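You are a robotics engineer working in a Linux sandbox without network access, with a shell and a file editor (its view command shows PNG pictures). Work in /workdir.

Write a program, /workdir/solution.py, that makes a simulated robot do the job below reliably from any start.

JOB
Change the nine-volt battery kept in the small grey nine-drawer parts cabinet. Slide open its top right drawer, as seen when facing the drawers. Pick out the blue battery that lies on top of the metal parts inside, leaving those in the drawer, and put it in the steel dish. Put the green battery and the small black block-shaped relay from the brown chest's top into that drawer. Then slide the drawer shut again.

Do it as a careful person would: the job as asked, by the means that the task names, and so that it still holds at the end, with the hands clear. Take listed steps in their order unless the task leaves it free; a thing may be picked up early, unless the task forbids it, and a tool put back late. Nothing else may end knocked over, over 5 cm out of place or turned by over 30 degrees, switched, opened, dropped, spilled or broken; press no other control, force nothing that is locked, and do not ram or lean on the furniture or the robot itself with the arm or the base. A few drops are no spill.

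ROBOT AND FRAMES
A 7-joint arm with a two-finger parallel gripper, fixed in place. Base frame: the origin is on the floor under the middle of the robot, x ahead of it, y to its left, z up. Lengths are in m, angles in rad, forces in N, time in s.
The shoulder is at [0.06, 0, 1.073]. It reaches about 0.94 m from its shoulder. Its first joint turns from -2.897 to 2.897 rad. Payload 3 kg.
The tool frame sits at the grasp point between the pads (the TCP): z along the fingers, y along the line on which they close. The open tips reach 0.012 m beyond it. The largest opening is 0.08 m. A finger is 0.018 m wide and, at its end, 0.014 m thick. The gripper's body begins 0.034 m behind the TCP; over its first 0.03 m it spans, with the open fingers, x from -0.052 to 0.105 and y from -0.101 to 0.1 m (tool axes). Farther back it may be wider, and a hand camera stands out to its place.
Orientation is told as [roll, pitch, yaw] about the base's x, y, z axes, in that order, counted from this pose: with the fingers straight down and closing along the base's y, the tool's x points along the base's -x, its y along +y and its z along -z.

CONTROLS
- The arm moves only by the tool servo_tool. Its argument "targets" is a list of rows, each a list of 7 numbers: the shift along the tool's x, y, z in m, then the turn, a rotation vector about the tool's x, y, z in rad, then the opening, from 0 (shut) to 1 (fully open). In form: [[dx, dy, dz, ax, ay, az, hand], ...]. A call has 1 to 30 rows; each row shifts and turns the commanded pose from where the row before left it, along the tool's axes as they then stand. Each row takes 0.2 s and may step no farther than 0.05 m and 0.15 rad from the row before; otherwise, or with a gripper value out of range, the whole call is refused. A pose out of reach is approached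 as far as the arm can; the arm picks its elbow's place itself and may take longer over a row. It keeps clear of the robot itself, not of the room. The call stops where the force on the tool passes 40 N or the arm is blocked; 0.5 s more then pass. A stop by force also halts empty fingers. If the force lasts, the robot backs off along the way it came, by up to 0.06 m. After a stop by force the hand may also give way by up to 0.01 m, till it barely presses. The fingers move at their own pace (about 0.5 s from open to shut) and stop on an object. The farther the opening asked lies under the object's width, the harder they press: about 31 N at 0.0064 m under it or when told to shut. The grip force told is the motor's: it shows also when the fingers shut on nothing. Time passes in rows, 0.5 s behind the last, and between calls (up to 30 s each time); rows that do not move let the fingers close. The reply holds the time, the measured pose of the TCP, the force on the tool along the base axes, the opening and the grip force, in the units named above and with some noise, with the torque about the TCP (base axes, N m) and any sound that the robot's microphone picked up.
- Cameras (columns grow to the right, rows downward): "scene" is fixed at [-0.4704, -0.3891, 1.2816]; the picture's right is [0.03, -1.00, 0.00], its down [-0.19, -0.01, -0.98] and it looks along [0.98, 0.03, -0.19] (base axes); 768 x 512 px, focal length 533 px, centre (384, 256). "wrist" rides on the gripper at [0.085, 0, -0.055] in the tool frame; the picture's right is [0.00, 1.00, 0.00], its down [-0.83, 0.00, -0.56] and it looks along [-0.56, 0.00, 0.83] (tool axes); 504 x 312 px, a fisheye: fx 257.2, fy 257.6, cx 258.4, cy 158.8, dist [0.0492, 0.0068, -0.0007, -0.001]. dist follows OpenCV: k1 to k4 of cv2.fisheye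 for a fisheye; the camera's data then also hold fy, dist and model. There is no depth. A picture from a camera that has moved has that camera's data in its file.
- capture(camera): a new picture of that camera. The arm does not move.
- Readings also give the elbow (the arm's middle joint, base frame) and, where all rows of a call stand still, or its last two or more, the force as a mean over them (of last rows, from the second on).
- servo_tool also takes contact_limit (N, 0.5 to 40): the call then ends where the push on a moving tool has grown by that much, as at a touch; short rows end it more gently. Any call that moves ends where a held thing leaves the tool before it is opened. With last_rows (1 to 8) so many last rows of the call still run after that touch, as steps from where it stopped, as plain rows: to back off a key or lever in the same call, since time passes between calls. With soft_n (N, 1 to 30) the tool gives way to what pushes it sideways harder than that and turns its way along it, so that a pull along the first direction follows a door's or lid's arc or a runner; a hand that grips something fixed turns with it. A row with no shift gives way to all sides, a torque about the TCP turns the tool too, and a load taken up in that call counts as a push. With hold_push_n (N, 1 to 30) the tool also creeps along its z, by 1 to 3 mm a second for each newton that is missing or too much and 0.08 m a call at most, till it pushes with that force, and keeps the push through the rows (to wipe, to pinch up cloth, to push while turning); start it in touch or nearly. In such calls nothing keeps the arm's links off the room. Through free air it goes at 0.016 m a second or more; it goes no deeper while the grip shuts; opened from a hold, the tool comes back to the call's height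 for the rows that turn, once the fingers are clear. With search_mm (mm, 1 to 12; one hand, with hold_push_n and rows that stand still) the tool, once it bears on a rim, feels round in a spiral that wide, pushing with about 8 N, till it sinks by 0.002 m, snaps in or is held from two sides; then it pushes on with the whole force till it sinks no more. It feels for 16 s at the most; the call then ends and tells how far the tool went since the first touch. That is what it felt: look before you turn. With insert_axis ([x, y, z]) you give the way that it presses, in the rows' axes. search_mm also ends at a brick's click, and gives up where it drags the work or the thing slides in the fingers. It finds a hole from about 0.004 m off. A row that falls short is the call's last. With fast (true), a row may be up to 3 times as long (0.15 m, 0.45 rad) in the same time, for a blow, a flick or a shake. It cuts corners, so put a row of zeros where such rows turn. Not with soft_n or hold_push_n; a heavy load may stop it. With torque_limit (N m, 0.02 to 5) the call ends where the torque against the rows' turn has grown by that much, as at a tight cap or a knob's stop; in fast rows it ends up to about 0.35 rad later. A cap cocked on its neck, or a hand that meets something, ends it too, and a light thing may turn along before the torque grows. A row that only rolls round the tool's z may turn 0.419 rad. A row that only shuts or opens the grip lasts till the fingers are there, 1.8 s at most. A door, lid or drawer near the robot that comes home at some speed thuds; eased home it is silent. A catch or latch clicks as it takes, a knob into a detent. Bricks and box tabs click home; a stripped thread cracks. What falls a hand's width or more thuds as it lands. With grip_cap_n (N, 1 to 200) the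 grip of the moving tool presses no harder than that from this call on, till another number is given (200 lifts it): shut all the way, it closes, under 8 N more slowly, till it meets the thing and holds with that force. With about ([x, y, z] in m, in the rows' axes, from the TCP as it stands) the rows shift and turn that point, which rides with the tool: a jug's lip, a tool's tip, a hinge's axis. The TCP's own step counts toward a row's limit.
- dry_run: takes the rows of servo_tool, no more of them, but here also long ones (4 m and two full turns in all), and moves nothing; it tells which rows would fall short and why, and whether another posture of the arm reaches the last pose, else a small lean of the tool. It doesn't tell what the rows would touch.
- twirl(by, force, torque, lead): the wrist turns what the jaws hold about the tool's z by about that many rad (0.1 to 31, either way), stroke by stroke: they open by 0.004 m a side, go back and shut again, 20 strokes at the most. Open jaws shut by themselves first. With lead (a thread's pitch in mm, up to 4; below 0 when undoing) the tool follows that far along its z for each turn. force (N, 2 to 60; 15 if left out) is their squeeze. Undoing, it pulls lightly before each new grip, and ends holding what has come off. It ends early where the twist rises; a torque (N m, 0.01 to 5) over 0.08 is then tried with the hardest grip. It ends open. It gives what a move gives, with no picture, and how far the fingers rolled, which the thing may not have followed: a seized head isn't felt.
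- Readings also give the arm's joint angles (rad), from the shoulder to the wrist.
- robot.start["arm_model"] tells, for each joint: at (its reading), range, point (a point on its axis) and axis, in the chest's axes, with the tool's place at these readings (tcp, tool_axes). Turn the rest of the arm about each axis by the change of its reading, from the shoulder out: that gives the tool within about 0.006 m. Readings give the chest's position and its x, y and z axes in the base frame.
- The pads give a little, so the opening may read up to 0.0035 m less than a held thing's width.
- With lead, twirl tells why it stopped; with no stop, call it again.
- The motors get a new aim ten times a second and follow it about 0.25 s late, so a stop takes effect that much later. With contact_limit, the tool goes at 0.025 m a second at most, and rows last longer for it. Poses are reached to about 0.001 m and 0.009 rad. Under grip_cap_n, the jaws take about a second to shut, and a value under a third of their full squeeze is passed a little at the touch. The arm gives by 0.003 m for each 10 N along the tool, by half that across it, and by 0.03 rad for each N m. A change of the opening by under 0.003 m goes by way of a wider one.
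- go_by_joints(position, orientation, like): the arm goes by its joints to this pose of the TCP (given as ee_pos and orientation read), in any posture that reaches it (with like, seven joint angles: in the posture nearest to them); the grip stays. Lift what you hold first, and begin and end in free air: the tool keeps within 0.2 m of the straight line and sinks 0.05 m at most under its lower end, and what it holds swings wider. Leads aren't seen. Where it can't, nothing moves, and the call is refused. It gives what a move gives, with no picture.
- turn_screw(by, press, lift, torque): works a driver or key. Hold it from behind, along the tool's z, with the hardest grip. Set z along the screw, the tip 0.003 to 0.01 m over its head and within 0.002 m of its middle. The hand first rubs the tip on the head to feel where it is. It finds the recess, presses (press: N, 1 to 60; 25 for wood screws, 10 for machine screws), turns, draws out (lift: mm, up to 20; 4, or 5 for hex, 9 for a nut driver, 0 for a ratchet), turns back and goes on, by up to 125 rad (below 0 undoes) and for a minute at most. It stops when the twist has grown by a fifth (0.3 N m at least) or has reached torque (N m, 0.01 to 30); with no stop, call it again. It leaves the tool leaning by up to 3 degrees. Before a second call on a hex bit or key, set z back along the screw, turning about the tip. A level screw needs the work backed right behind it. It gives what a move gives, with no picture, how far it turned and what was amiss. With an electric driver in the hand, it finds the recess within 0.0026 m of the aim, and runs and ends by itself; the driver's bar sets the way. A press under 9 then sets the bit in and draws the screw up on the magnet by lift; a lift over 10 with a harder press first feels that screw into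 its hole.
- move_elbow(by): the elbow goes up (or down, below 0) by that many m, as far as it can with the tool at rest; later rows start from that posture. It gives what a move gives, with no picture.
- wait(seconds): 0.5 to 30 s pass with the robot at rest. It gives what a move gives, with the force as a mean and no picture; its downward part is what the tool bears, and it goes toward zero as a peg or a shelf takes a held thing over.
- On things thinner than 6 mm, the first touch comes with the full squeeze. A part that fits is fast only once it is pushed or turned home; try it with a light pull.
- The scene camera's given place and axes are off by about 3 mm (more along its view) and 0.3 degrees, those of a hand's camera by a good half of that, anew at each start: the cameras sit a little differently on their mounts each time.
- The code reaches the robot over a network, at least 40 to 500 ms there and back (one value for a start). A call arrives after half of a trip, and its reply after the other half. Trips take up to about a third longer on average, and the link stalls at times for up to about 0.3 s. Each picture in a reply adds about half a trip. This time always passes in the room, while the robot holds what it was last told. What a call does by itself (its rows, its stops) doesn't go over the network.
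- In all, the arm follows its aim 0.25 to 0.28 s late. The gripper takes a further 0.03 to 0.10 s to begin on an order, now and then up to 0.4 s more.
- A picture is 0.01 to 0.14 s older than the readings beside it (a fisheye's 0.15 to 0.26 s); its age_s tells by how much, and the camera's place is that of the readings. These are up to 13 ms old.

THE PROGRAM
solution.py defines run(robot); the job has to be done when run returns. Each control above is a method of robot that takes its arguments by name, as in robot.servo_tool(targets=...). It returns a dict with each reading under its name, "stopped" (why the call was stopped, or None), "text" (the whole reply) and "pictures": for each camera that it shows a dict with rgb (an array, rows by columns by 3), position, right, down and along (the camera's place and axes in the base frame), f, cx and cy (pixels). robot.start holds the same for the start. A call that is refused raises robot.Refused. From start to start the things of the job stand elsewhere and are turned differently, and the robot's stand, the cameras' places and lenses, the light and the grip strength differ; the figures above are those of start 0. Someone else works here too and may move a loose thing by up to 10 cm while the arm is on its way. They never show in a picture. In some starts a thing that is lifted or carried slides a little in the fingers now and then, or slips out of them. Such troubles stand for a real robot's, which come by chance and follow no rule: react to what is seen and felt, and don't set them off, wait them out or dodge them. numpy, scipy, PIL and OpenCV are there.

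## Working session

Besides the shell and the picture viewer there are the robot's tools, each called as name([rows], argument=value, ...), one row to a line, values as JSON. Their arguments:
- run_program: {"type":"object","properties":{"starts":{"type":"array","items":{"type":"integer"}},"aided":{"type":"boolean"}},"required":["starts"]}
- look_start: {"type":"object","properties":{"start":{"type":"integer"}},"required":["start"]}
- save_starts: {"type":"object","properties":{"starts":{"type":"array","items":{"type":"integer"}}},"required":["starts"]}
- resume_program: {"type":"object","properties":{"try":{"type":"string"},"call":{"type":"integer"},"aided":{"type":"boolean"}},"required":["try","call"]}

Start 0 reads:
clock: 0.0
ee_pos: [0.0713, -0.4029, 1.3762]
orientation: [0.0, 0.0, 0.0]
wrist_force: [0.2, -0.2, 0.2]
torque: [0.03, 0.0, 0.01]
finger_gap: 0.0798
gripper_force: 0.1
joint angles: [-1.429, -0.353, -0.08, 1.642, -0.03, 1.85, -1.513]
elbow: [0.0468, 0.0311, 1.3993]
chest position: [-0.0001, -0.0, 1.073]
chest axes: [[1.0, 0.0, 0.0], [0.0, 1.0, 0.0], [0.0, 0.0, 1.0]]
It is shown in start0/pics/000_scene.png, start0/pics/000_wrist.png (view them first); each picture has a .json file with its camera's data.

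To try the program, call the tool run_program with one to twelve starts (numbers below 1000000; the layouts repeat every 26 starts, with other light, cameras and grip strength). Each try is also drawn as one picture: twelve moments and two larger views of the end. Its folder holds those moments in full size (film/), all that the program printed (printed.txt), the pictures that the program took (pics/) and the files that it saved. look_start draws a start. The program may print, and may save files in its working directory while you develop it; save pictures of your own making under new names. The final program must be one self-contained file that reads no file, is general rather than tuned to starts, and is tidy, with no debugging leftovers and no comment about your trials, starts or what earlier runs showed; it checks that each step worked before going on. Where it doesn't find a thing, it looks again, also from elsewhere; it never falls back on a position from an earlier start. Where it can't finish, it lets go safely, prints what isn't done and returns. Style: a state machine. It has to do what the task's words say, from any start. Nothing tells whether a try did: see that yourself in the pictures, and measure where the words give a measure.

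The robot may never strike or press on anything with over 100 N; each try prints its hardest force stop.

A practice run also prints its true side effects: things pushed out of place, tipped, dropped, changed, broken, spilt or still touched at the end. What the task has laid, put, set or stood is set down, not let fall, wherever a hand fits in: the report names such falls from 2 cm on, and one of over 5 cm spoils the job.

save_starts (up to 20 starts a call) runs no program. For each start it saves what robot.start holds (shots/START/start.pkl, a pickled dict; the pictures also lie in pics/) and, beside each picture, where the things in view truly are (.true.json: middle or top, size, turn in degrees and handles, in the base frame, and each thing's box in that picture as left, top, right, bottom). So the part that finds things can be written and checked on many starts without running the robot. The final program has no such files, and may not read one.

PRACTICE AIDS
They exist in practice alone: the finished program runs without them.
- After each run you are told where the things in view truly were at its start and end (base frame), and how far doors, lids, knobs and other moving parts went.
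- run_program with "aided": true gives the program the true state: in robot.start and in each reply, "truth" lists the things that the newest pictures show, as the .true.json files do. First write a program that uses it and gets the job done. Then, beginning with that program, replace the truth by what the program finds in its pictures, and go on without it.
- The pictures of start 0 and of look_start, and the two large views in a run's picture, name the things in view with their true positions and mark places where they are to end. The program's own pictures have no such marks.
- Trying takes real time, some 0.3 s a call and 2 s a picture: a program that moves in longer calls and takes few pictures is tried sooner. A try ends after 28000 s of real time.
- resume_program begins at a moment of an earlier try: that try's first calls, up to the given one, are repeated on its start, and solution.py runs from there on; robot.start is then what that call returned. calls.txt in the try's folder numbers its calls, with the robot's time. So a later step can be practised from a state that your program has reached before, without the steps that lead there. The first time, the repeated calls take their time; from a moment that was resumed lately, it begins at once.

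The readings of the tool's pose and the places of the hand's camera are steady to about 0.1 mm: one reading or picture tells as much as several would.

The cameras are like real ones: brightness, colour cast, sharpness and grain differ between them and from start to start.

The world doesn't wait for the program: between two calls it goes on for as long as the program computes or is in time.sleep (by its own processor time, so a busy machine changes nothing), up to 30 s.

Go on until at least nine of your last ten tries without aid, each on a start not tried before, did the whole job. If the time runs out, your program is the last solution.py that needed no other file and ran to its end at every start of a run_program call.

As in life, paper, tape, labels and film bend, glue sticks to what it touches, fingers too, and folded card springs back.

```bash
cd /workdir; ls -laR . | head -50; cat start0/pics/*.json; nproc; free -g; python3 -c "import cv2,scipy,numpy;print(cv2.__version__,scipy.__version__,numpy.__version__)"; pip list 2>/dev/null
```

```text
.:
total 16
drwxr-xr-x  4 agent agent 4096 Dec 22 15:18 .
drwxr-xr-x 22 root  root  4096 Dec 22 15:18 ..
drwxr-xr-x  2 agent agent 4096 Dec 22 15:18 pics
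drwxr-xr-x  3 agent agent 4096 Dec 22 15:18 start0

./pics:
total 8
drwxr-xr-x 2 agent agent 4096 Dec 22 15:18 .
drwxr-xr-x 4 agent agent 4096 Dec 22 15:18 ..

./start0:
total 12
drwxr-xr-x 3 agent agent 4096 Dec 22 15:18 .
drwxr-xr-x 4 agent agent 4096 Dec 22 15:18 ..
drwxr-xr-x 2 agent agent 4096 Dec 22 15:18 pics

./start0/pics:
total 624
drwxr-xr-x 2 agent agent   4096 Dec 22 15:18 .
drwxr-xr-x 3 agent agent   4096 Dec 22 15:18 ..
-rw-r--r-- 1 agent agent    198 Jan  1  1970 000_scene.json
-rw-r--r-- 1 agent agent 427164 Jan  1  1970 000_scene.png
-rw-r--r-- 1 agent agent    273 Jan  1  1970 000_wrist.json
-rw-r--r-- 1 agent agent 191816 Jan  1  1970 000_wrist.png
{"position": [-0.4704, -0.3891, 1.2816], "right": [0.0275, -0.9996, 0.0], "down": [-0.1923, -0.0053, -0.9813], "along": [0.981, 0.027, -0.1924], "f": 533.0, "cx": 384.0, "cy": 256.0, "age_s": 0.064}{"position": [-0.0127, -0.4033, 1.4319], "right": [-0.0012, 1.0, 0.0005], "down": [0.8271, 0.0008, 0.5621], "along": [0.5621, 0.0011, -0.8271], "f": 257.2, "cx": 258.4, "cy": 158.8, "fy": 257.6, "dist": [0.0492, 0.0068, -0.0007, -0.001], "model": "fisheye", "age_s": 0.166}2
               total        used        free      shared  buff/cache   available
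Mem:               3           0           3           0           0           3
Swap:              0           0           0
4.12.0 1.16.1 2.3.5
```

View /workdir/start0/pics/000_scene.png

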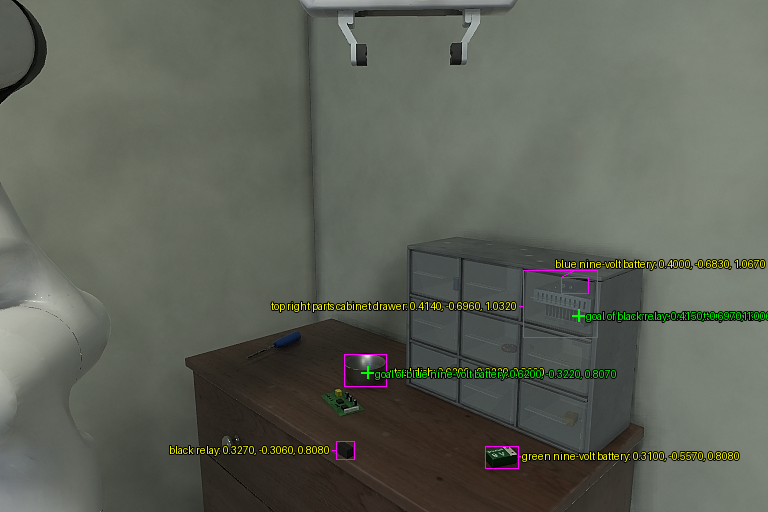

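View /workdir/start0/pics/000_wrist.png

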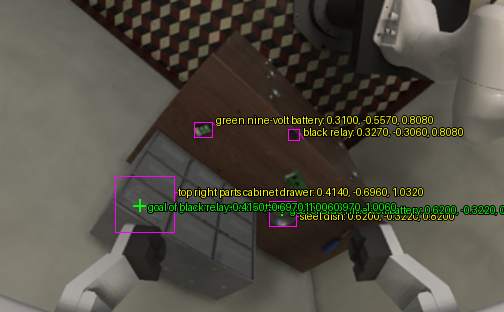

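save_starts(starts=[0,1,2,3,4,5,6,7,8,9,10,11,12])

```text
shots/0: start.pkl, pics/000_scene.true.json, pics/000_wrist.true.json
shots/1: start.pkl, pics/000_scene.true.json, pics/000_wrist.true.json
shots/2: start.pkl, pics/000_scene.true.json, pics/000_wrist.true.json
shots/3: start.pkl, pics/000_scene.true.json, pics/000_wrist.true.json
shots/4: start.pkl, pics/000_scene.true.json, pics/000_wrist.true.json
shots/5: start.pkl, pics/000_scene.true.json, pics/000_wrist.true.json
shots/6: start.pkl, pics/000_scene.true.json, pics/000_wrist.true.json
shots/7: start.pkl, pics/000_scene.true.json, pics/000_wrist.true.json
shots/8: start.pkl, pics/000_scene.true.json, pics/000_wrist.true.json
shots/9: start.pkl, pics/000_scene.true.json, pics/000_wrist.true.json
shots/10: start.pkl, pics/000_scene.true.json, pics/000_wrist.true.json
shots/11: start.pkl, pics/000_scene.true.json, pics/000_wrist.true.json
shots/12: start.pkl, pics/000_scene.true.json, pics/000_wrist.true.json
```

```bash
cd /workdir; ls -R shots/0; cat shots/0/pics/*.true.json; python3 -c "
import pickle
d=pickle.load(open('shots/0/start.pkl','rb'))
for k,v in d.items():
    if k!='pictures': print(k,v)
for k,v in d['pictures'].items(): print(k,{a:(b if a!='rgb' else b.shape) for a,b in v.items()})
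"
```

```text
shots/0:
pics
start.pkl

shots/0/pics:
000_scene.json
000_scene.png
000_scene.true.json
000_wrist.json
000_wrist.png
000_wrist.true.json
{"time_s": 0.0, "things": [{"name": "top right parts cabinet drawer", "centre": [0.414, -0.696, 1.032], "handles": [[0.355, -0.637, 1.051]], "moves": "slides", "axis": [-0.71, 0.71, 0.0], "now": 0.0, "shut_open": [0.0, 0.125], "box": [523, 270, 597, 337]}, {"name": "blue nine-volt battery", "centre": [0.4, -0.683, 1.067], "size": [0.048, 0.026, 0.017], "yaw": 135.0, "tilt": 0, "foot_top_z": [1.058, 1.075], "box": [561, 277, 588, 293]}, {"name": "steel dish", "centre": [0.62, -0.322, 0.82], "size": [0.09, 0.088, 0.04], "yaw": 33.0, "tilt": 0, "foot_top_z": [0.8, 0.84], "box": [344, 354, 386, 386]}, {"name": "green nine-volt battery", "centre": [0.31, -0.557, 0.808], "size": [0.048, 0.026, 0.017], "yaw": -71.0, "tilt": 0, "foot_top_z": [0.8, 0.817], "box": [485, 446, 518, 468]}, {"name": "top right parts cabinet drawer inside", "top": [0.415, -0.697, 1.006], "size": [0.115, 0.145], "yaw": -135.0}, {"name": "black relay", "centre": [0.327, -0.306, 0.808], "size": [0.028, 0.014, 0.016], "yaw": 44.0, "tilt": 0, "foot_top_z": [0.8, 0.816], "box": [336, 441, 354, 459]}]}{"time_s": 0.0, "things": [{"name": "top right parts cabinet drawer", "centre": [0.414, -0.696, 1.032], "handles": [[0.355, -0.637, 1.051]], "moves": "slides", "axis": [-0.71, 0.71, 0.0], "now": 0.0, "shut_open": [0.0, 0.125], "box": [115, 176, 174, 232]}, {"name": "blue nine-volt battery", "centre": [0.4, -0.683, 1.067], "size": [0.048, 0.026, 0.017], "yaw": 135.0, "tilt": 0, "foot_top_z": [1.058, 1.075]}, {"name": "steel dish", "centre": [0.62, -0.322, 0.82], "size": [0.09, 0.088, 0.04], "yaw": 33.0, "tilt": 0, "foot_top_z": [0.8, 0.84], "box": [269, 201, 296,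 226]}, {"name": "green nine-volt battery", "centre": [0.31, -0.557, 0.808], "size": [0.048, 0.026, 0.017], "yaw": -71.0, "tilt": 0, "foot_top_z": [0.8, 0.817], "box": [194, 122, 212, 137]}, {"name": "top right parts cabinet drawer inside", "top": [0.415, -0.697, 1.006], "size": [0.115, 0.145], "yaw": -135.0}, {"name": "black relay", "centre": [0.327, -0.306, 0.808], "size": [0.028, 0.014, 0.016], "yaw": 44.0, "tilt": 0, "foot_top_z": [0.8, 0.816], "box": [288, 129, 299, 140]}]}stopped None
text clock: 0.0
ee_pos: [0.0713, -0.4029, 1.3762]
orientation: [0.0, 0.0, 0.0]
wrist_force: [0.2, -0.2, 0.2]
torque: [0.03, 0.0, 0.01]
finger_gap: 0.0798
gripper_force: 0.1
joint angles: [-1.429, -0.353, -0.08, 1.642, -0.03, 1.85, -1.513]
elbow: [0.0468, 0.0311, 1.3993]
chest position: [-0.0001, -0.0, 1.073]
chest axes: [[1.0, 0.0, 0.0], [0.0, 1.0, 0.0], [0.0, 0.0, 1.0]]
clock 0.0
ee_pos [0.0713, -0.4029, 1.3762]
orientation [0.0, 0.0, 0.0]
wrist_force [0.2, -0.2, 0.2]
torque [0.03, 0.0, 0.01]
finger_gap 0.0798
gripper_force 0.1
joint angles [-1.429, -0.353, -0.08, 1.642, -0.03, 1.85, -1.513]
elbow [0.0468, 0.0311, 1.3993]
chest position [-0.0001, -0.0, 1.073]
chest axes [[1.0, 0.0, 0.0], [0.0, 1.0, 0.0], [0.0, 0.0, 1.0]]
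arm_model {'at': [-1.4296, -0.35325, -0.08116, 1.64305, -0.02915, 1.85057, -1.51372], 'range': [[-2.86234, 2.86234], [-1.72788, 1.72788], [-2.86234, 2.86234], [0.10472, 3.03687], [-2.86234, 2.86234], [-0.57596, 3.12414], [-3.64774, 2.07694]], 'point': [[0.06, 0.0, 0.0], [0.06, 0.0, 0.0], [0.0446, 0.1082, 0.2965], [0.0489, 0.0309, 0.3249], [0.0662, -0.315, 0.5103], [0.0662, -0.315, 0.5103], [0.0712, -0.4028, 0.4033]], 'axis': [[0.0, 0.0, 1.0], [0.9901, 0.1407, 0.0], [-0.0487, 0.3425, 0.9383], [0.9975, 0.0649, 0.028], [0.0547, -0.9595, 0.2762], [0.9984, 0.0569, -0.0001], [-0.0001, -0.0001, -1.0]], 'slides': [False, False, False, False, False, False, False], 'tcp': [0.0712, -0.4028, 0.3033], 'tool_axes': [[-1.0, 0.0001, 0.0001], [0.0001, 1.0, -0.0001], [-0.0001, -0.0001, -1.0]]}
scene {'position': array([-0.4704, -0.3891,  1.2816]), 'right': array([ 0.0275, -0.9996,  0.    ]), 'down': array([-0.1923, -0.0053, -0.9813]), 'along': array([ 0.981 ,  0.027 , -0.1924]), 'f': 533.0, 'cx': 384.0, 'cy': 256.0, 'age_s': 0.064, 'rgb': (512, 768, 3)}
wrist {'position': array([-0.0127, -0.4033,  1.4319]), 'right': array([-1.2e-03,  1.0e+00,  5.0e-04]), 'down': array([8.271e-01, 8.000e-04, 5.621e-01]), 'along': array([ 0.5621,  0.0011, -0.8271]), 'f': 257.2, 'cx': 258.4, 'cy': 158.8, 'fy': 257.6, 'dist': array([ 0.0492,  0.0068, -0.0007, -0.001 ]), 'model': 'fisheye', 'age_s': 0.166, 'rgb': (312, 504, 3)}
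```

save_starts(starts=[13,14,15,16,17,18,19,20,21,22,23,24,25])

```text
shots/13: start.pkl, pics/000_scene.true.json, pics/000_wrist.true.json
shots/14: start.pkl, pics/000_scene.true.json, pics/000_wrist.true.json
shots/15: start.pkl, pics/000_scene.true.json, pics/000_wrist.true.json
shots/16: start.pkl, pics/000_scene.true.json, pics/000_wrist.true.json
shots/17: start.pkl, pics/000_scene.true.json, pics/000_wrist.true.json
shots/18: start.pkl, pics/000_scene.true.json, pics/000_wrist.true.json
shots/19: start.pkl, pics/000_scene.true.json, pics/000_wrist.true.json
shots/20: start.pkl, pics/000_scene.true.json, pics/000_wrist.true.json
shots/21: start.pkl, pics/000_scene.true.json, pics/000_wrist.true.json
shots/22: start.pkl, pics/000_scene.true.json, pics/000_wrist.true.json
shots/23: start.pkl, pics/000_scene.true.json, pics/000_wrist.true.json
shots/24: start.pkl, pics/000_scene.true.json, pics/000_wrist.true.json
shots/25: start.pkl, pics/000_scene.true.json, pics/000_wrist.true.json
```

```bash
cd /workdir; mkdir -p dev; cat > dev/summ.py <<'E'
import pickle,json,sys,glob,numpy as np,cv2
for s in range(26):
    d=pickle.load(open(f'shots/{s}/start.pkl','rb'))
    T={}
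    for c in('wrist','scene'):
        for t in json.load(open(f'shots/{s}/pics/000_{c}.true.json'))['things']: T[t['name']]=t
    sc=d['pictures']['scene']
    print(s,'ee',d['ee_pos'],d['orientation'],'chest',d['chest position'],'cam',sc['position'],sc['along'],sc['f'])
    for n,t in T.items():
        print('    ',n[-22:].rjust(22),t.get('centre',t.get('top')),t.get('size',''),t.get('yaw',''),t.get('tilt',''),t.get('handles',''),t.get('axis',''),t.get('shut_open',''),t.get('box'))
E
python3 dev/summ.py
```

```text
0 ee [0.0713, -0.4029, 1.3762] [0.0, 0.0, 0.0] chest [-0.0001, -0.0, 1.073] cam [-0.4704 -0.3891  1.2816] [ 0.981   0.027  -0.1924] 533.0
     t parts cabinet drawer [0.414, -0.696, 1.032]    [[0.355, -0.637, 1.051]] [-0.71, 0.71, 0.0] [0.0, 0.125] [523, 270, 597, 337]
     blue nine-volt battery [0.4, -0.683, 1.067] [0.048, 0.026, 0.017] 135.0 0    [561, 277, 588, 293]
                 steel dish [0.62, -0.322, 0.82] [0.09, 0.088, 0.04] 33.0 0    [344, 354, 386, 386]
     reen nine-volt battery [0.31, -0.557, 0.808] [0.048, 0.026, 0.017] -71.0 0    [485, 446, 518, 468]
      cabinet drawer inside [0.415, -0.697, 1.006] [0.115, 0.145] -135.0     None
                black relay [0.327, -0.306, 0.808] [0.028, 0.014, 0.016] 44.0 0    [336, 441, 354, 459]
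1 ee [0.2084, 0.3717, 1.3782] [0.0, 0.0, 0.0] chest [-0.0002, 0.0001, 1.073] cam [-0.8741  0.3508  1.4292] [ 0.9448  0.1177 -0.3056] 703.4
     t parts cabinet drawer [0.413, 0.697, 1.032]    [[0.354, 0.638, 1.051]] [-0.71, -0.71, 0.0] [0.0, 0.125] [281, 217, 338, 273]
     blue nine-volt battery [0.4, 0.683, 1.067] [0.048, 0.026, 0.017] -135.0 0    [284, 223, 307, 235]
                 steel dish [0.078, 0.598, 0.82] [0.09, 0.088, 0.04] -43.0 0    [276, 409, 334, 458]
     reen nine-volt battery [0.182, 0.524, 0.808] [0.048, 0.026, 0.017] 111.0 0    [347, 402, 377, 420]
                black relay [0.281, 0.566, 0.808] [0.028, 0.014, 0.016] 65.0 0    [339, 376, 356, 390]
2 ee [0.5107, 0.1133, 1.3231] [0.0, 0.0, 0.0] chest [-0.0, -0.0, 1.073] cam [-0.0213 -0.4957  1.245 ] [ 0.729   0.6396 -0.2438] 572.1
     t parts cabinet drawer [0.835, -0.15, 1.032]    [[0.752, -0.15, 1.051]] [-1.0, 0.0, 0.0] [0.0, 0.125] [520, 213, 603, 284]
     blue nine-volt battery [0.816, -0.15, 1.067] [0.048, 0.026, 0.017] 180.0 0    [561, 221, 589, 237]
                 steel dish [0.544, 0.059, 0.82] [0.09, 0.088, 0.04] -140.0 0    [323, 371, 383, 419]
     reen nine-volt battery [0.547, -0.121, 0.808] [0.048, 0.026, 0.017] 121.0 0    [433, 435, 470, 459]
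      cabinet drawer inside [0.836, -0.15, 1.006] [0.115, 0.145] -90.0     None
                black relay [0.712, -0.154, 0.808] [0.028, 0.014, 0.016] -149.0 0    [528, 399, 539, 418]
     t parts cabinet drawer [0.835, 0.109, 1.032]    [[0.752, 0.109, 1.051]] [-1.0, 0.0, 0.0] [0.0, 0.125] [393, 197, 449, 254]
     electrolytic capacitor [0.837, 0.109, 1.019] [0.018, 0.018, 0.025] -150.0 0    [438, 227, 448, 241]
3 ee [0.2384, -0.3769, 1.3485] [0.0, 0.0, 0.0] chest [0.0002, -0.0001, 1.0733] cam [-0.4677 -0.3185  1.2168] [ 0.9823 -0.0909 -0.164 ] 562.7
     t parts cabinet drawer [0.414, -0.696, 1.032]    [[0.355, -0.637, 1.051]] [-0.71, 0.71, 0.0] [0.0, 0.125] [510, 241, 587, 306]
     blue nine-volt battery [0.4, -0.683, 1.067] [0.048, 0.026, 0.017] 135.0 0    [548, 248, 573, 263]
                 steel dish [0.429, -0.476, 0.82] [0.09, 0.088, 0.04] -59.0 0    [402, 376, 455, 416]
     reen nine-volt battery [0.285, -0.373, 0.808] [0.048, 0.026, 0.017] -158.0 0    [361, 435, 389, 462]
      cabinet drawer inside [0.415, -0.697, 1.006] [0.115, 0.145] -135.0     None
                black relay [0.246, -0.61, 0.808] [0.028, 0.014, 0.016] -172.0 0    [535, 445, 553, 466]
4 ee [0.401, -0.0878, 1.3688] [0.0, 0.0, 0.0] chest [-0.0, 0.0001, 1.073] cam [-0.4468 -0.2458  1.3296] [ 0.9524 -0.1427 -0.2694] 616.3
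     t parts cabinet drawer [0.414, -0.696, 1.032]    [[0.355, -0.637, 1.051]] [-0.71, 0.71, 0.0] [0.0, 0.125] [534, 246, 621, 318]
     blue nine-volt battery [0.4, -0.683, 1.067] [0.048, 0.026, 0.017] 135.0 0    [575, 253, 602, 270]
                 steel dish [0.356, -0.328, 0.82] [0.09, 0.088, 0.04] -158.0 0    [330, 411, 391, 465]
     reen nine-volt battery [0.407, -0.431, 0.808] [0.048, 0.026, 0.017] -131.0 0    [405, 411, 437, 434]
      cabinet drawer inside [0.415, -0.697, 1.006] [0.115, 0.145] -135.0     None
                black relay [0.346, -0.484, 0.808] [0.028, 0.014, 0.016] 32.0 0    [454, 432, 474, 451]
5 ee [0.2203, 0.4359, 1.3206] [0.0, 0.0, 0.0] chest [0.0, -0.0001, 1.0729] cam [-0.7801  0.5037  1.4354] [ 0.9428 -0.0384 -0.3312] 703.4
     t parts cabinet drawer [0.484, 0.697, 1.032]    [[0.425, 0.638, 1.051]] [-0.71, -0.71, 0.0] [0.0, 0.125] [252, 208, 307, 268]
     blue nine-volt battery [0.478, 0.69, 1.067] [0.048, 0.026, 0.017] -135.0 0    [252, 216, 271, 228]
                 steel dish [0.233, 0.602, 0.82] [0.09, 0.088, 0.04] 25.0 0    [273, 381, 329, 428]
     reen nine-volt battery [0.334, 0.661, 0.808] [0.048, 0.026, 0.017] -60.0 0    [258, 372, 288, 392]
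      cabinet drawer inside [0.485, 0.698, 1.006] [0.115, 0.145] -45.0     None
                black relay [0.265, 0.49, 0.808] [0.028, 0.014, 0.016] 159.0 0    [363, 392, 376, 409]
6 ee [0.2639, 0.2965, 1.3839] [0.0, 0.0, -0.002] chest [0.0001, 0.0002, 1.0731] cam [ 1.0572 -0.1773  1.3768] [-0.8103  0.5415 -0.2241] 703.4
     t parts cabinet drawer [0.099, 0.785, 1.032]    [[0.099, 0.702, 1.051]] [0.0, -1.0, 0.0] [0.0, 0.125] [471, 235, 516, 292]
     blue nine-volt battery [0.1, 0.773, 1.067] [0.048, 0.026, 0.017] -90.0 0    [504, 244, 517, 256]
                 steel dish [0.1, 0.491, 0.82] [0.09, 0.088, 0.04] 28.0 0    [371, 381, 421, 421]
     reen nine-volt battery [0.172, 0.605, 0.808] [0.048, 0.026, 0.017] -20.0 0    [459, 397, 481, 417]
      cabinet drawer inside [0.099, 0.786, 1.006] [0.115, 0.145] 0.0     None
                black relay [0.058, 0.62, 0.808] [0.028, 0.014, 0.016] 92.0 0    [430, 378, 445, 391]
7 ee [0.3904, -0.3233, 1.3537] [0.0, 0.0, 0.0] chest [-0.0001, -0.0001, 1.073] cam [-0.4821 -0.3879  1.2585] [ 0.9598 -0.1095 -0.2585] 525.3
     t parts cabinet drawer [0.343, -0.767, 1.032]    [[0.285, -0.708, 1.051]] [-0.71, 0.71, 0.0] [0.0, 0.125] [497, 223, 574, 289]
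     blue nine-volt battery [0.325, -0.759, 1.067] [0.048, 0.026, 0.017] 135.0 0    [539, 230, 564, 246]
                 steel dish [0.266, -0.605, 0.82] [0.09, 0.088, 0.04] 57.0 0    [435, 371, 491, 418]
     reen nine-volt battery [0.378, -0.437, 0.808] [0.048, 0.026, 0.017] -122.0 0    [341, 365, 369, 384]
                black relay [0.126, -0.549, 0.808] [0.028, 0.014, 0.016] -135.0 0    [437, 447, 459, 469]
     t parts cabinet drawer [0.526, -0.584, 1.032]    [[0.468, -0.525, 1.051]] [-0.71, 0.71, 0.0] [0.0, 0.125] [378, 207, 430, 260]
     electrolytic capacitor [0.527, -0.585, 1.019] [0.018, 0.018, 0.025] 165.0 0    [419, 234, 428, 248]
8 ee [0.4105, 0.2559, 1.325] [0.0, 0.0, 0.0] chest [-0.0001, 0.0002, 1.0731] cam [-0.6399  0.5279  1.2237] [ 0.9717 -0.0741 -0.2243] 616.9
     t parts cabinet drawer [0.413, 0.485, 1.032]    [[0.354, 0.426, 1.051]] [-0.71, -0.71, 0.0] [0.0, 0.125] [368, 196, 415, 257]
     blue nine-volt battery [0.409, 0.48, 1.067] [0.048, 0.026, 0.017] -135.0 0    [368, 204, 377, 216]
                 steel dish [0.071, 0.688, 0.82] [0.09, 0.088, 0.04] -73.0 0    [171, 416, 247, 478]
     reen nine-volt battery [0.23, 0.444, 0.808] [0.048, 0.026, 0.017] 94.0 0    [378, 385, 411, 403]
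                black relay [0.205, 0.496, 0.808] [0.028, 0.014, 0.016] -74.0 0    [350, 395, 370, 411]
       aluminium power unit [0.423, 0.494, 1.047] [0.1, 0.12, 0.022] -45.0 0    [368, 211, 400, 232]
           finned heat sink [0.423, 0.494, 1.021] [0.09, 0.07, 0.03] -135.0 0    [368, 229, 388, 248]
     e parts cabinet drawer [0.322, 0.576, 1.032]    [[0.263, 0.518, 1.051]] [-0.71, -0.71, 0.0] [0.0, 0.125] [306, 204, 364, 272]
9 ee [0.48, 0.1507, 1.3392] [0.0, 0.0, 0.0] chest [0.0, -0.0, 1.073] cam [ 0.4394 -0.4344  1.2321] [-0.0289  0.9741 -0.2241] 615.8
     t parts cabinet drawer [0.696, 0.414, 1.032]    [[0.637, 0.356, 1.051]] [-0.71, -0.71, 0.0] [0.0, 0.125] [521, 220, 608, 300]
     blue nine-volt battery [0.683, 0.401, 1.067] [0.048, 0.026, 0.017] -135.0 0    [567, 229, 600, 247]
                 steel dish [0.348, 0.601, 0.82] [0.09, 0.088, 0.04] -72.0 0    [326, 332, 377, 368]
     reen nine-volt battery [0.472, 0.36, 0.808] [0.048, 0.026, 0.017] -5.0 0    [409, 414, 443, 435]
      cabinet drawer inside [0.697, 0.415, 1.006] [0.115, 0.145] -45.0     None
                black relay [0.422, 0.272, 0.808] [0.028, 0.014, 0.016] -66.0 0    [380, 446, 399, 470]
       aluminium power unit [0.696, 0.414, 1.047] [0.1, 0.12, 0.022] -45.0 0    [534, 235, 607, 271]
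10 ee [0.3317, 0.18, 1.3528] [0.0, 0.0, 0.0] chest [0.0, 0.0001, 1.073] cam [-0.4942  0.2887  1.3636] [ 0.928   0.1774 -0.3277] 617.3
     t parts cabinet drawer [0.484, 0.626, 1.032]    [[0.425, 0.568, 1.051]] [-0.71, -0.71, 0.0] [0.0, 0.125] [282, 215, 350, 278]
     blue nine-volt battery [0.471, 0.613, 1.067] [0.048, 0.026, 0.017] -135.0 0    [291, 221, 316, 235]
                 steel dish [0.22, 0.692, 0.82] [0.09, 0.088, 0.04] 49.0 0    [172, 405, 236, 460]
     reen nine-volt battery [0.223, 0.522, 0.808] [0.048, 0.026, 0.017] -2.0 0    [304, 438, 331, 468]
                black relay [0.335, 0.371, 0.808] [0.028, 0.014, 0.016] -87.0 0    [424, 412, 443, 427]
11 ee [0.4292, 0.2266, 1.309] [0.0, 0.0, 0.0] chest [-0.0, 0.0001, 1.0731] cam [-0.4339  0.5396  1.2656] [ 0.9538 -0.0889 -0.2871] 579.1
     t parts cabinet drawer [0.484, 0.626, 1.032]    [[0.425, 0.568, 1.051]] [-0.71, -0.71, 0.0] [0.0, 0.125] [279, 198, 339, 268]
     blue nine-volt battery [0.471, 0.613, 1.067] [0.048, 0.026, 0.017] -135.0 0    [279, 207, 303, 222]
                 steel dish [0.214, 0.614, 0.82] [0.09, 0.088, 0.04] 48.0 0    [246, 414, 318, 478]
     reen nine-volt battery [0.326, 0.561, 0.808] [0.048, 0.026, 0.017] -53.0 0    [307, 394, 342, 420]
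                black relay [0.377, 0.487, 0.808] [0.028, 0.014, 0.016] -158.0 0    [366, 378, 381, 396]
12 ee [0.4914, 0.0672, 1.3406] [0.0, 0.0, 0.0] chest [0.0001, -0.0001, 1.0731] cam [ 0.4772 -0.4514  1.2387] [-0.0981  0.9758 -0.1956] 703.4
     t parts cabinet drawer [0.625, 0.556, 1.032]    [[0.567, 0.497, 1.051]] [-0.71, -0.71, 0.0] [0.0, 0.125] [490, 222, 562, 298]
     blue nine-volt battery [0.613, 0.542, 1.067] [0.048, 0.026, 0.017] -135.0 0    [532, 232, 562, 249]
                 steel dish [0.276, 0.764, 0.82] [0.09, 0.088, 0.04] -155.0 0    [314, 331, 363, 366]
     reen nine-volt battery [0.415, 0.428, 0.808] [0.048, 0.026, 0.017] -171.0 0    [383, 432, 420, 453]
                black relay [0.479, 0.534, 0.808] [0.028, 0.014, 0.016] -126.0 0    [440, 403, 459, 421]
13 ee [0.0832, 0.417, 1.3149] [0.0, 0.0, 0.0] chest [-0.0001, 0.0, 1.073] cam [ 0.499  -0.3494  1.2151] [-0.2238  0.9493 -0.2206] 577.7
     t parts cabinet drawer [0.625, 0.556, 1.032]    [[0.567, 0.497, 1.051]] [-0.71, -0.71, 0.0] [0.0, 0.125] [537, 208, 609, 281]
     blue nine-volt battery [0.612, 0.542, 1.067] [0.048, 0.026, 0.017] -135.0 0    [580, 218, 609, 234]
                 steel dish [0.462, 0.518, 0.82] [0.09, 0.088, 0.04] 137.0 0    [456, 354, 514, 398]
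     reen nine-volt battery [0.197, 0.53, 0.808] [0.048, 0.026, 0.017] 101.0 0    [319, 356, 337, 375]
                black relay [0.485, 0.317, 0.808] [0.028, 0.014, 0.016] 131.0 0    [482, 443, 504, 467]
14 ee [0.4474, 0.1298, 1.3153] [0.0, 0.0, 0.0] chest [0.0002, -0.0, 1.073] cam [-0.0843 -0.6698  1.5111] [ 0.5667  0.7144 -0.4104] 703.4
     t parts cabinet drawer [0.835, 0.05, 1.032]    [[0.752, 0.05, 1.051]] [-1.0, 0.0, 0.0] [0.0, 0.125] [485, 209, 543, 276]
     blue nine-volt battery [0.816, 0.05, 1.067] [0.048, 0.026, 0.017] 180.0 0    [520, 220, 543, 233]
                 steel dish [0.571, 0.23, 0.82] [0.09, 0.088, 0.04] 53.0 0    [334, 328, 383, 369]
     reen nine-volt battery [0.511, 0.057, 0.808] [0.048, 0.026, 0.017] -9.0 0    [376, 401, 408, 425]
                black relay [0.574, 0.092, 0.808] [0.028, 0.014, 0.016] 167.0 0    [399, 381, 417, 397]
15 ee [0.1792, 0.4668, 1.3176] [0.0, 0.0, 0.0] chest [-0.0, -0.0, 1.073] cam [-0.3318  0.5419  1.46  ] [ 0.8133 -0.2506 -0.5251] 692.5
     t parts cabinet drawer [0.625, 0.485, 1.032]    [[0.567, 0.426, 1.051]] [-0.71, -0.71, 0.0] [0.0, 0.125] [233, 129, 290, 214]
     blue nine-volt battery [0.605, 0.463, 1.067] [0.048, 0.026, 0.017] -135.0 0    [233, 145, 256, 161]
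                 steel dish [0.347, 0.59, 0.82] [0.09, 0.088, 0.04] -131.0 0    [146, 384, 220, 453]
     reen nine-volt battery [0.285, 0.512, 0.808] [0.048, 0.026, 0.017] -79.0 0    [233, 431, 276, 465]
                black relay [0.421, 0.234, 0.808] [0.028, 0.014, 0.016] 84.0 0    [417, 332, 438, 348]
     t parts cabinet drawer [0.442, 0.668, 1.032]    [[0.384, 0.609, 1.051]] [-0.71, -0.71, 0.0] [0.0, 0.125] [78, 201, 171, 312]
     electrolytic capacitor [0.443, 0.669, 1.019] [0.018, 0.018, 0.025] -105.0 0    [80, 247, 99, 271]
16 ee [0.1102, 0.47, 1.3124] [0.0, 0.0, 0.0] chest [0.0003, 0.0, 1.0729] cam [0.7037 0.0505 1.2243] [-0.7854  0.572  -0.2368] 543.8
     t parts cabinet drawer [0.199, 0.785, 1.032]    [[0.199, 0.702, 1.051]] [0.0, -1.0, 0.0] [0.0, 0.125] [510, 212, 580, 282]
     blue nine-volt battery [0.2, 0.766, 1.067] [0.048, 0.026, 0.017] -90.0 0    [550, 221, 580, 237]
                 steel dish [0.033, 0.513, 0.82] [0.09, 0.088, 0.04] 96.0 0    [343, 357, 399, 401]
     reen nine-volt battery [0.27, 0.521, 0.808] [0.048, 0.026, 0.017] -109.0 0    [461, 440, 501, 466]
      cabinet drawer inside [0.199, 0.786, 1.006] [0.115, 0.145] 0.0     None
                black relay [0.195, 0.599, 0.808] [0.028, 0.014, 0.016] -129.0 0    [471, 404, 491, 419]
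       aluminium power unit [0.2, 0.785, 1.047] [0.1, 0.12, 0.022] 0.0 0    [522, 228, 579, 258]
     e parts cabinet drawer [0.07, 0.785, 1.032]    [[0.07, 0.702, 1.051]] [0.0, -1.0, 0.0] [0.0, 0.125] [455, 203, 509, 265]
           finned heat sink [0.2, 0.785, 1.021] [0.09, 0.07, 0.03] -90.0 0    [534, 249, 577, 274]
17 ee [0.0974, 0.3628, 1.3516] [0.0, 0.0, 0.002] chest [0.0001, -0.0001, 1.0731] cam [-0.5591  0.6085  1.2676] [ 0.8945 -0.3723 -0.2474] 529.1
     t parts cabinet drawer [0.342, 0.555, 1.032]    [[0.283, 0.497, 1.051]] [-0.71, -0.71, 0.0] [0.0, 0.125] [214, 228, 264, 297]
     blue nine-volt battery [0.34, 0.552, 1.067] [0.048, 0.026, 0.017] -135.0 0    [213, 240, 222, 252]
                 steel dish [0.047, 0.418, 0.82] [0.09, 0.088, 0.04] -67.0 0    [309, 425, 375, 485]
     reen nine-volt battery [0.222, 0.468, 0.808] [0.048, 0.026, 0.017] -1.0 0    [270, 398, 291, 422]
                black relay [0.179, 0.318, 0.808] [0.028, 0.014, 0.016] -56.0 0    [367, 395, 383, 412]
       aluminium power unit [0.349, 0.561, 1.047] [0.1, 0.12, 0.022] -45.0 0    [214, 244, 249, 271]
18 ee [0.008, 0.4888, 1.3282] [0.0, 0.0, 0.0] chest [-0.0001, -0.0001, 1.0729] cam [0.5353 0.0319 1.364 ] [-0.6341  0.6784 -0.3711] 600.6
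     t parts cabinet drawer [0.199, 0.785, 1.032]    [[0.199, 0.702, 1.051]] [0.0, -1.0, 0.0] [0.0, 0.125] [509, 234, 599, 318]
     blue nine-volt battery [0.2, 0.766, 1.067] [0.048, 0.026, 0.017] -90.0 0    [555, 245, 587, 262]
                 steel dish [0.009, 0.645, 0.82] [0.09, 0.088, 0.04] 89.0 0    [377, 361, 434, 411]
     reen nine-volt battery [0.051, 0.536, 0.808] [0.048, 0.026, 0.017] -65.0 0    [365, 421, 391, 452]
      cabinet drawer inside [0.199, 0.786, 1.006] [0.115, 0.145] 0.0     None
                black relay [0.163, 0.589, 0.808] [0.028, 0.014, 0.016] -76.0 0    [455, 443, 472, 467]
     e parts cabinet drawer [0.07, 0.785, 1.032]    [[0.07, 0.702, 1.051]] [0.0, -1.0, 0.0] [0.0, 0.125] [437, 215, 508, 290]
     t parts cabinet drawer [-0.059, 0.785, 1.032]    [[-0.059, 0.702, 1.051]] [0.0, -1.0, 0.0] [0.0, 0.125] [376, 199, 434, 266]
     electrolytic capacitor [-0.059, 0.787, 1.019] [0.018, 0.018, 0.025] -60.0 0    [426, 228, 433, 245]
19 ee [-0.167, -0.4666, 1.3281] [0.0, 0.0, 0.002] chest [-0.0, 0.0001, 1.0731] cam [-0.5621 -0.1861  1.3849] [ 0.8321 -0.4091 -0.3744] 686.6
     t parts cabinet drawer [0.151, -0.835, 1.032]    [[0.151, -0.752, 1.051]] [0.0, 1.0, 0.0] [0.0, 0.125] [501, 205, 559, 289]
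     blue nine-volt battery [0.15, -0.816, 1.067] [0.048, 0.026, 0.017] 90.0 0    [542, 222, 560, 237]
                 steel dish [0.379, -0.674, 0.82] [0.09, 0.088, 0.04] -171.0 0    [370, 311, 421, 353]
     reen nine-volt battery [0.271, -0.666, 0.808] [0.048, 0.026, 0.017] 20.0 0    [407, 358, 438, 381]
                black relay [0.085, -0.533, 0.808] [0.028, 0.014, 0.016] -5.0 0    [394, 447, 411, 471]
20 ee [0.4744, 0.1221, 1.3468] [0.0, 0.0, 0.0] chest [-0.0003, 0.0001, 1.073] cam [ 0.409  -0.764   1.3021] [ 0.0094  0.9783 -0.2068] 703.4
     t parts cabinet drawer [0.696, 0.485, 1.032]    [[0.637, 0.426, 1.051]] [-0.71, -0.71, 0.0] [0.0, 0.125] [485, 229, 545, 288]
     blue nine-volt battery [0.683, 0.471, 1.067] [0.048, 0.026, 0.017] -135.0 0    [519, 236, 544, 250]
                 steel dish [0.443, 0.516, 0.82] [0.09, 0.088, 0.04] 17.0 0    [373, 347, 420, 380]
     reen nine-volt battery [0.488, 0.374, 0.808] [0.048, 0.026, 0.017] 92.0 0    [416, 391, 434, 410]
                black relay [0.367, 0.477, 0.808] [0.028, 0.014, 0.016] 139.0 0    [349, 371, 364, 385]
21 ee [0.3714, 0.0902, 1.4] [0.0, 0.0, 0.0] chest [-0.0001, 0.0, 1.073] cam [ 0.0577 -0.5553  1.3602] [ 0.6499  0.7009 -0.2939] 549.3
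     t parts cabinet drawer [0.885, -0.099, 1.032]    [[0.802, -0.099, 1.051]] [-1.0, 0.0, 0.0] [0.0, 0.125] [497, 251, 566, 319]
     blue nine-volt battery [0.866, -0.1, 1.067] [0.048, 0.026, 0.017] 180.0 0    [534, 261, 561, 275]
                 steel dish [0.764, 0.135, 0.82] [0.09, 0.088, 0.04] 71.0 0    [383, 348, 428, 384]
     reen nine-volt battery [0.747, -0.012, 0.808] [0.048, 0.026, 0.017] -176.0 0    [444, 394, 470, 415]
      cabinet drawer inside [0.886, -0.099, 1.006] [0.115, 0.145] -90.0     None
                black relay [0.67, -0.126, 0.808] [0.028, 0.014, 0.016] 179.0 0    [472, 443, 490, 462]
22 ee [0.2812, 0.3521, 1.384] [0.0, 0.0, 0.0] chest [-0.0001, -0.0001, 1.073] cam [-0.3499  0.6015  1.2895] [ 0.9296 -0.2831 -0.2359] 516.9
     t parts cabinet drawer [0.625, 0.556, 1.032]    [[0.567, 0.497, 1.051]] [-0.71, -0.71, 0.0] [0.0, 0.125] [261, 241, 305, 300]
     blue nine-volt battery [0.613, 0.542, 1.067] [0.048, 0.026, 0.017] -135.0 0    [261, 251, 275, 263]
                 steel dish [0.363, 0.558, 0.82] [0.09, 0.088, 0.04] 69.0 0    [241, 422, 301, 476]
     reen nine-volt battery [0.355, 0.397, 0.808] [0.048, 0.026, 0.017] -15.0 0    [367, 430, 383, 455]
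                black relay [0.487, 0.449, 0.808] [0.028, 0.014, 0.016] -75.0 0    [319, 399, 336, 414]
23 ee [0.3865, -0.2059, 1.3164] [0.0, 0.0, 0.0] chest [0.0, 0.0, 1.073] cam [-0.1953 -0.831   1.2916] [ 0.6893  0.703  -0.1751] 703.4
     t parts cabinet drawer [0.885, -0.1, 1.032]    [[0.802, -0.1, 1.051]] [-1.0, 0.0, 0.0] [0.0, 0.125] [473, 240, 529, 297]
     blue nine-volt battery [0.866, -0.1, 1.067] [0.048, 0.026, 0.017] 180.0 0    [505, 247, 529, 260]
                 steel dish [0.771, 0.287, 0.82] [0.09, 0.088, 0.04] -116.0 0    [320, 333, 362, 361]
     reen nine-volt battery [0.77, 0.163, 0.808] [0.048, 0.026, 0.017] 113.0 0    [368, 359, 393, 373]
                black relay [0.673, 0.028, 0.808] [0.028, 0.014, 0.016] -132.0 0    [389, 389, 398, 403]
24 ee [0.3786, 0.0664, 1.3299] [0.0, 0.0, 0.0] chest [-0.0001, 0.0001, 1.0731] cam [-0.1078 -0.4875  1.2883] [ 0.7845  0.5535 -0.2797] 576.3
     t parts cabinet drawer [0.785, -0.199, 1.032]    [[0.702, -0.199, 1.051]] [-1.0, 0.0, 0.0] [0.0, 0.125] [501, 218, 584, 286]
     blue nine-volt battery [0.766, -0.191, 1.067] [0.048, 0.026, 0.017] 180.0 0    [534, 223, 560, 239]
                 steel dish [0.512, -0.025, 0.82] [0.09, 0.088, 0.04] 149.0 0    [339, 379, 398, 430]
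     reen nine-volt battery [0.517, -0.18, 0.808] [0.048, 0.026, 0.017] -159.0 0    [449, 430, 472, 460]
      cabinet drawer inside [0.787, -0.199, 1.006] [0.115, 0.145] -90.0     None
                black relay [0.631, -0.237, 0.808] [0.028, 0.014, 0.016] -162.0 0    [525, 412, 536, 432]
25 ee [-0.1911, -0.3321, 1.3508] [-0.001, 0.002, 0.0] chest [-0.0001, -0.0, 1.073] cam [ 0.7209 -0.0813  1.4381] [-0.7604 -0.4726 -0.4454] 534.1
     t parts cabinet drawer [0.051, -0.835, 1.032]    [[0.051, -0.752, 1.051]] [0.0, 1.0, 0.0] [0.0, 0.125] [240, 191, 289, 253]
     blue nine-volt battery [0.05, -0.816, 1.067] [0.048, 0.026, 0.017] 90.0 0    [240, 202, 258, 214]
                 steel dish [0.121, -0.678, 0.82] [0.09, 0.088, 0.04] -39.0 0    [260, 331, 309, 373]
     reen nine-volt battery [0.295, -0.514, 0.808] [0.048, 0.026, 0.017] -28.0 0    [274, 438, 309, 467]
                black relay [0.228, -0.689, 0.808] [0.028, 0.014, 0.016] 165.0 0    [231, 379, 250, 396]
```

```bash
cd /workdir; cat > dev/mont.py <<'E'
import sys,cv2,numpy as np
def mont(ims,cols,out,scale=1,labels=None):
    h=max(i.shape[0] for i in ims); w=max(i.shape[1] for i in ims)
    rows=(len(ims)+cols-1)//cols
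    M=np.zeros((rows*h,cols*w,3),np.uint8)
    for k,i in enumerate(ims):
        i=i.copy()
        if i.ndim==2: i=cv2.cvtColor(i,cv2.COLOR_GRAY2BGR)
        if labels: cv2.putText(i,str(labels[k]),(4,18),0,0.6,(0,255,255),1)
        M[k//cols*h:k//cols*h+i.shape[0],k%cols*w:k%cols*w+i.shape[1]]=i
    if scale!=1: M=cv2.resize(M,None,fx=scale,fy=scale,interpolation=cv2.INTER_AREA if scale<1 else cv2.INTER_CUBIC)
    cv2.imwrite(out,M)
if __name__=='__main__':
    out,cols,scale=sys.argv[1],int(sys.argv[2]),float(sys.argv[3])
    mont([cv2.imread(f) for f in sys.argv[4:]],cols,out,scale,[f.replace('/pics','').replace('.png','')[-24:] for f in sys.argv[4:]])
E
python3 dev/mont.py dev/m1.png 2 1 shots/{1,2,4,6}/pics/000_scene.png; python3 dev/mont.py dev/m2.png 2 1 shots/{8,9,15,18}/pics/000_scene.png;  python3 dev/mont.py dev/m3.png 3 1 shots/{1,2,4,6,8,9,15,18,21}/pics/000_wrist.png
```

```text
(no output)
```

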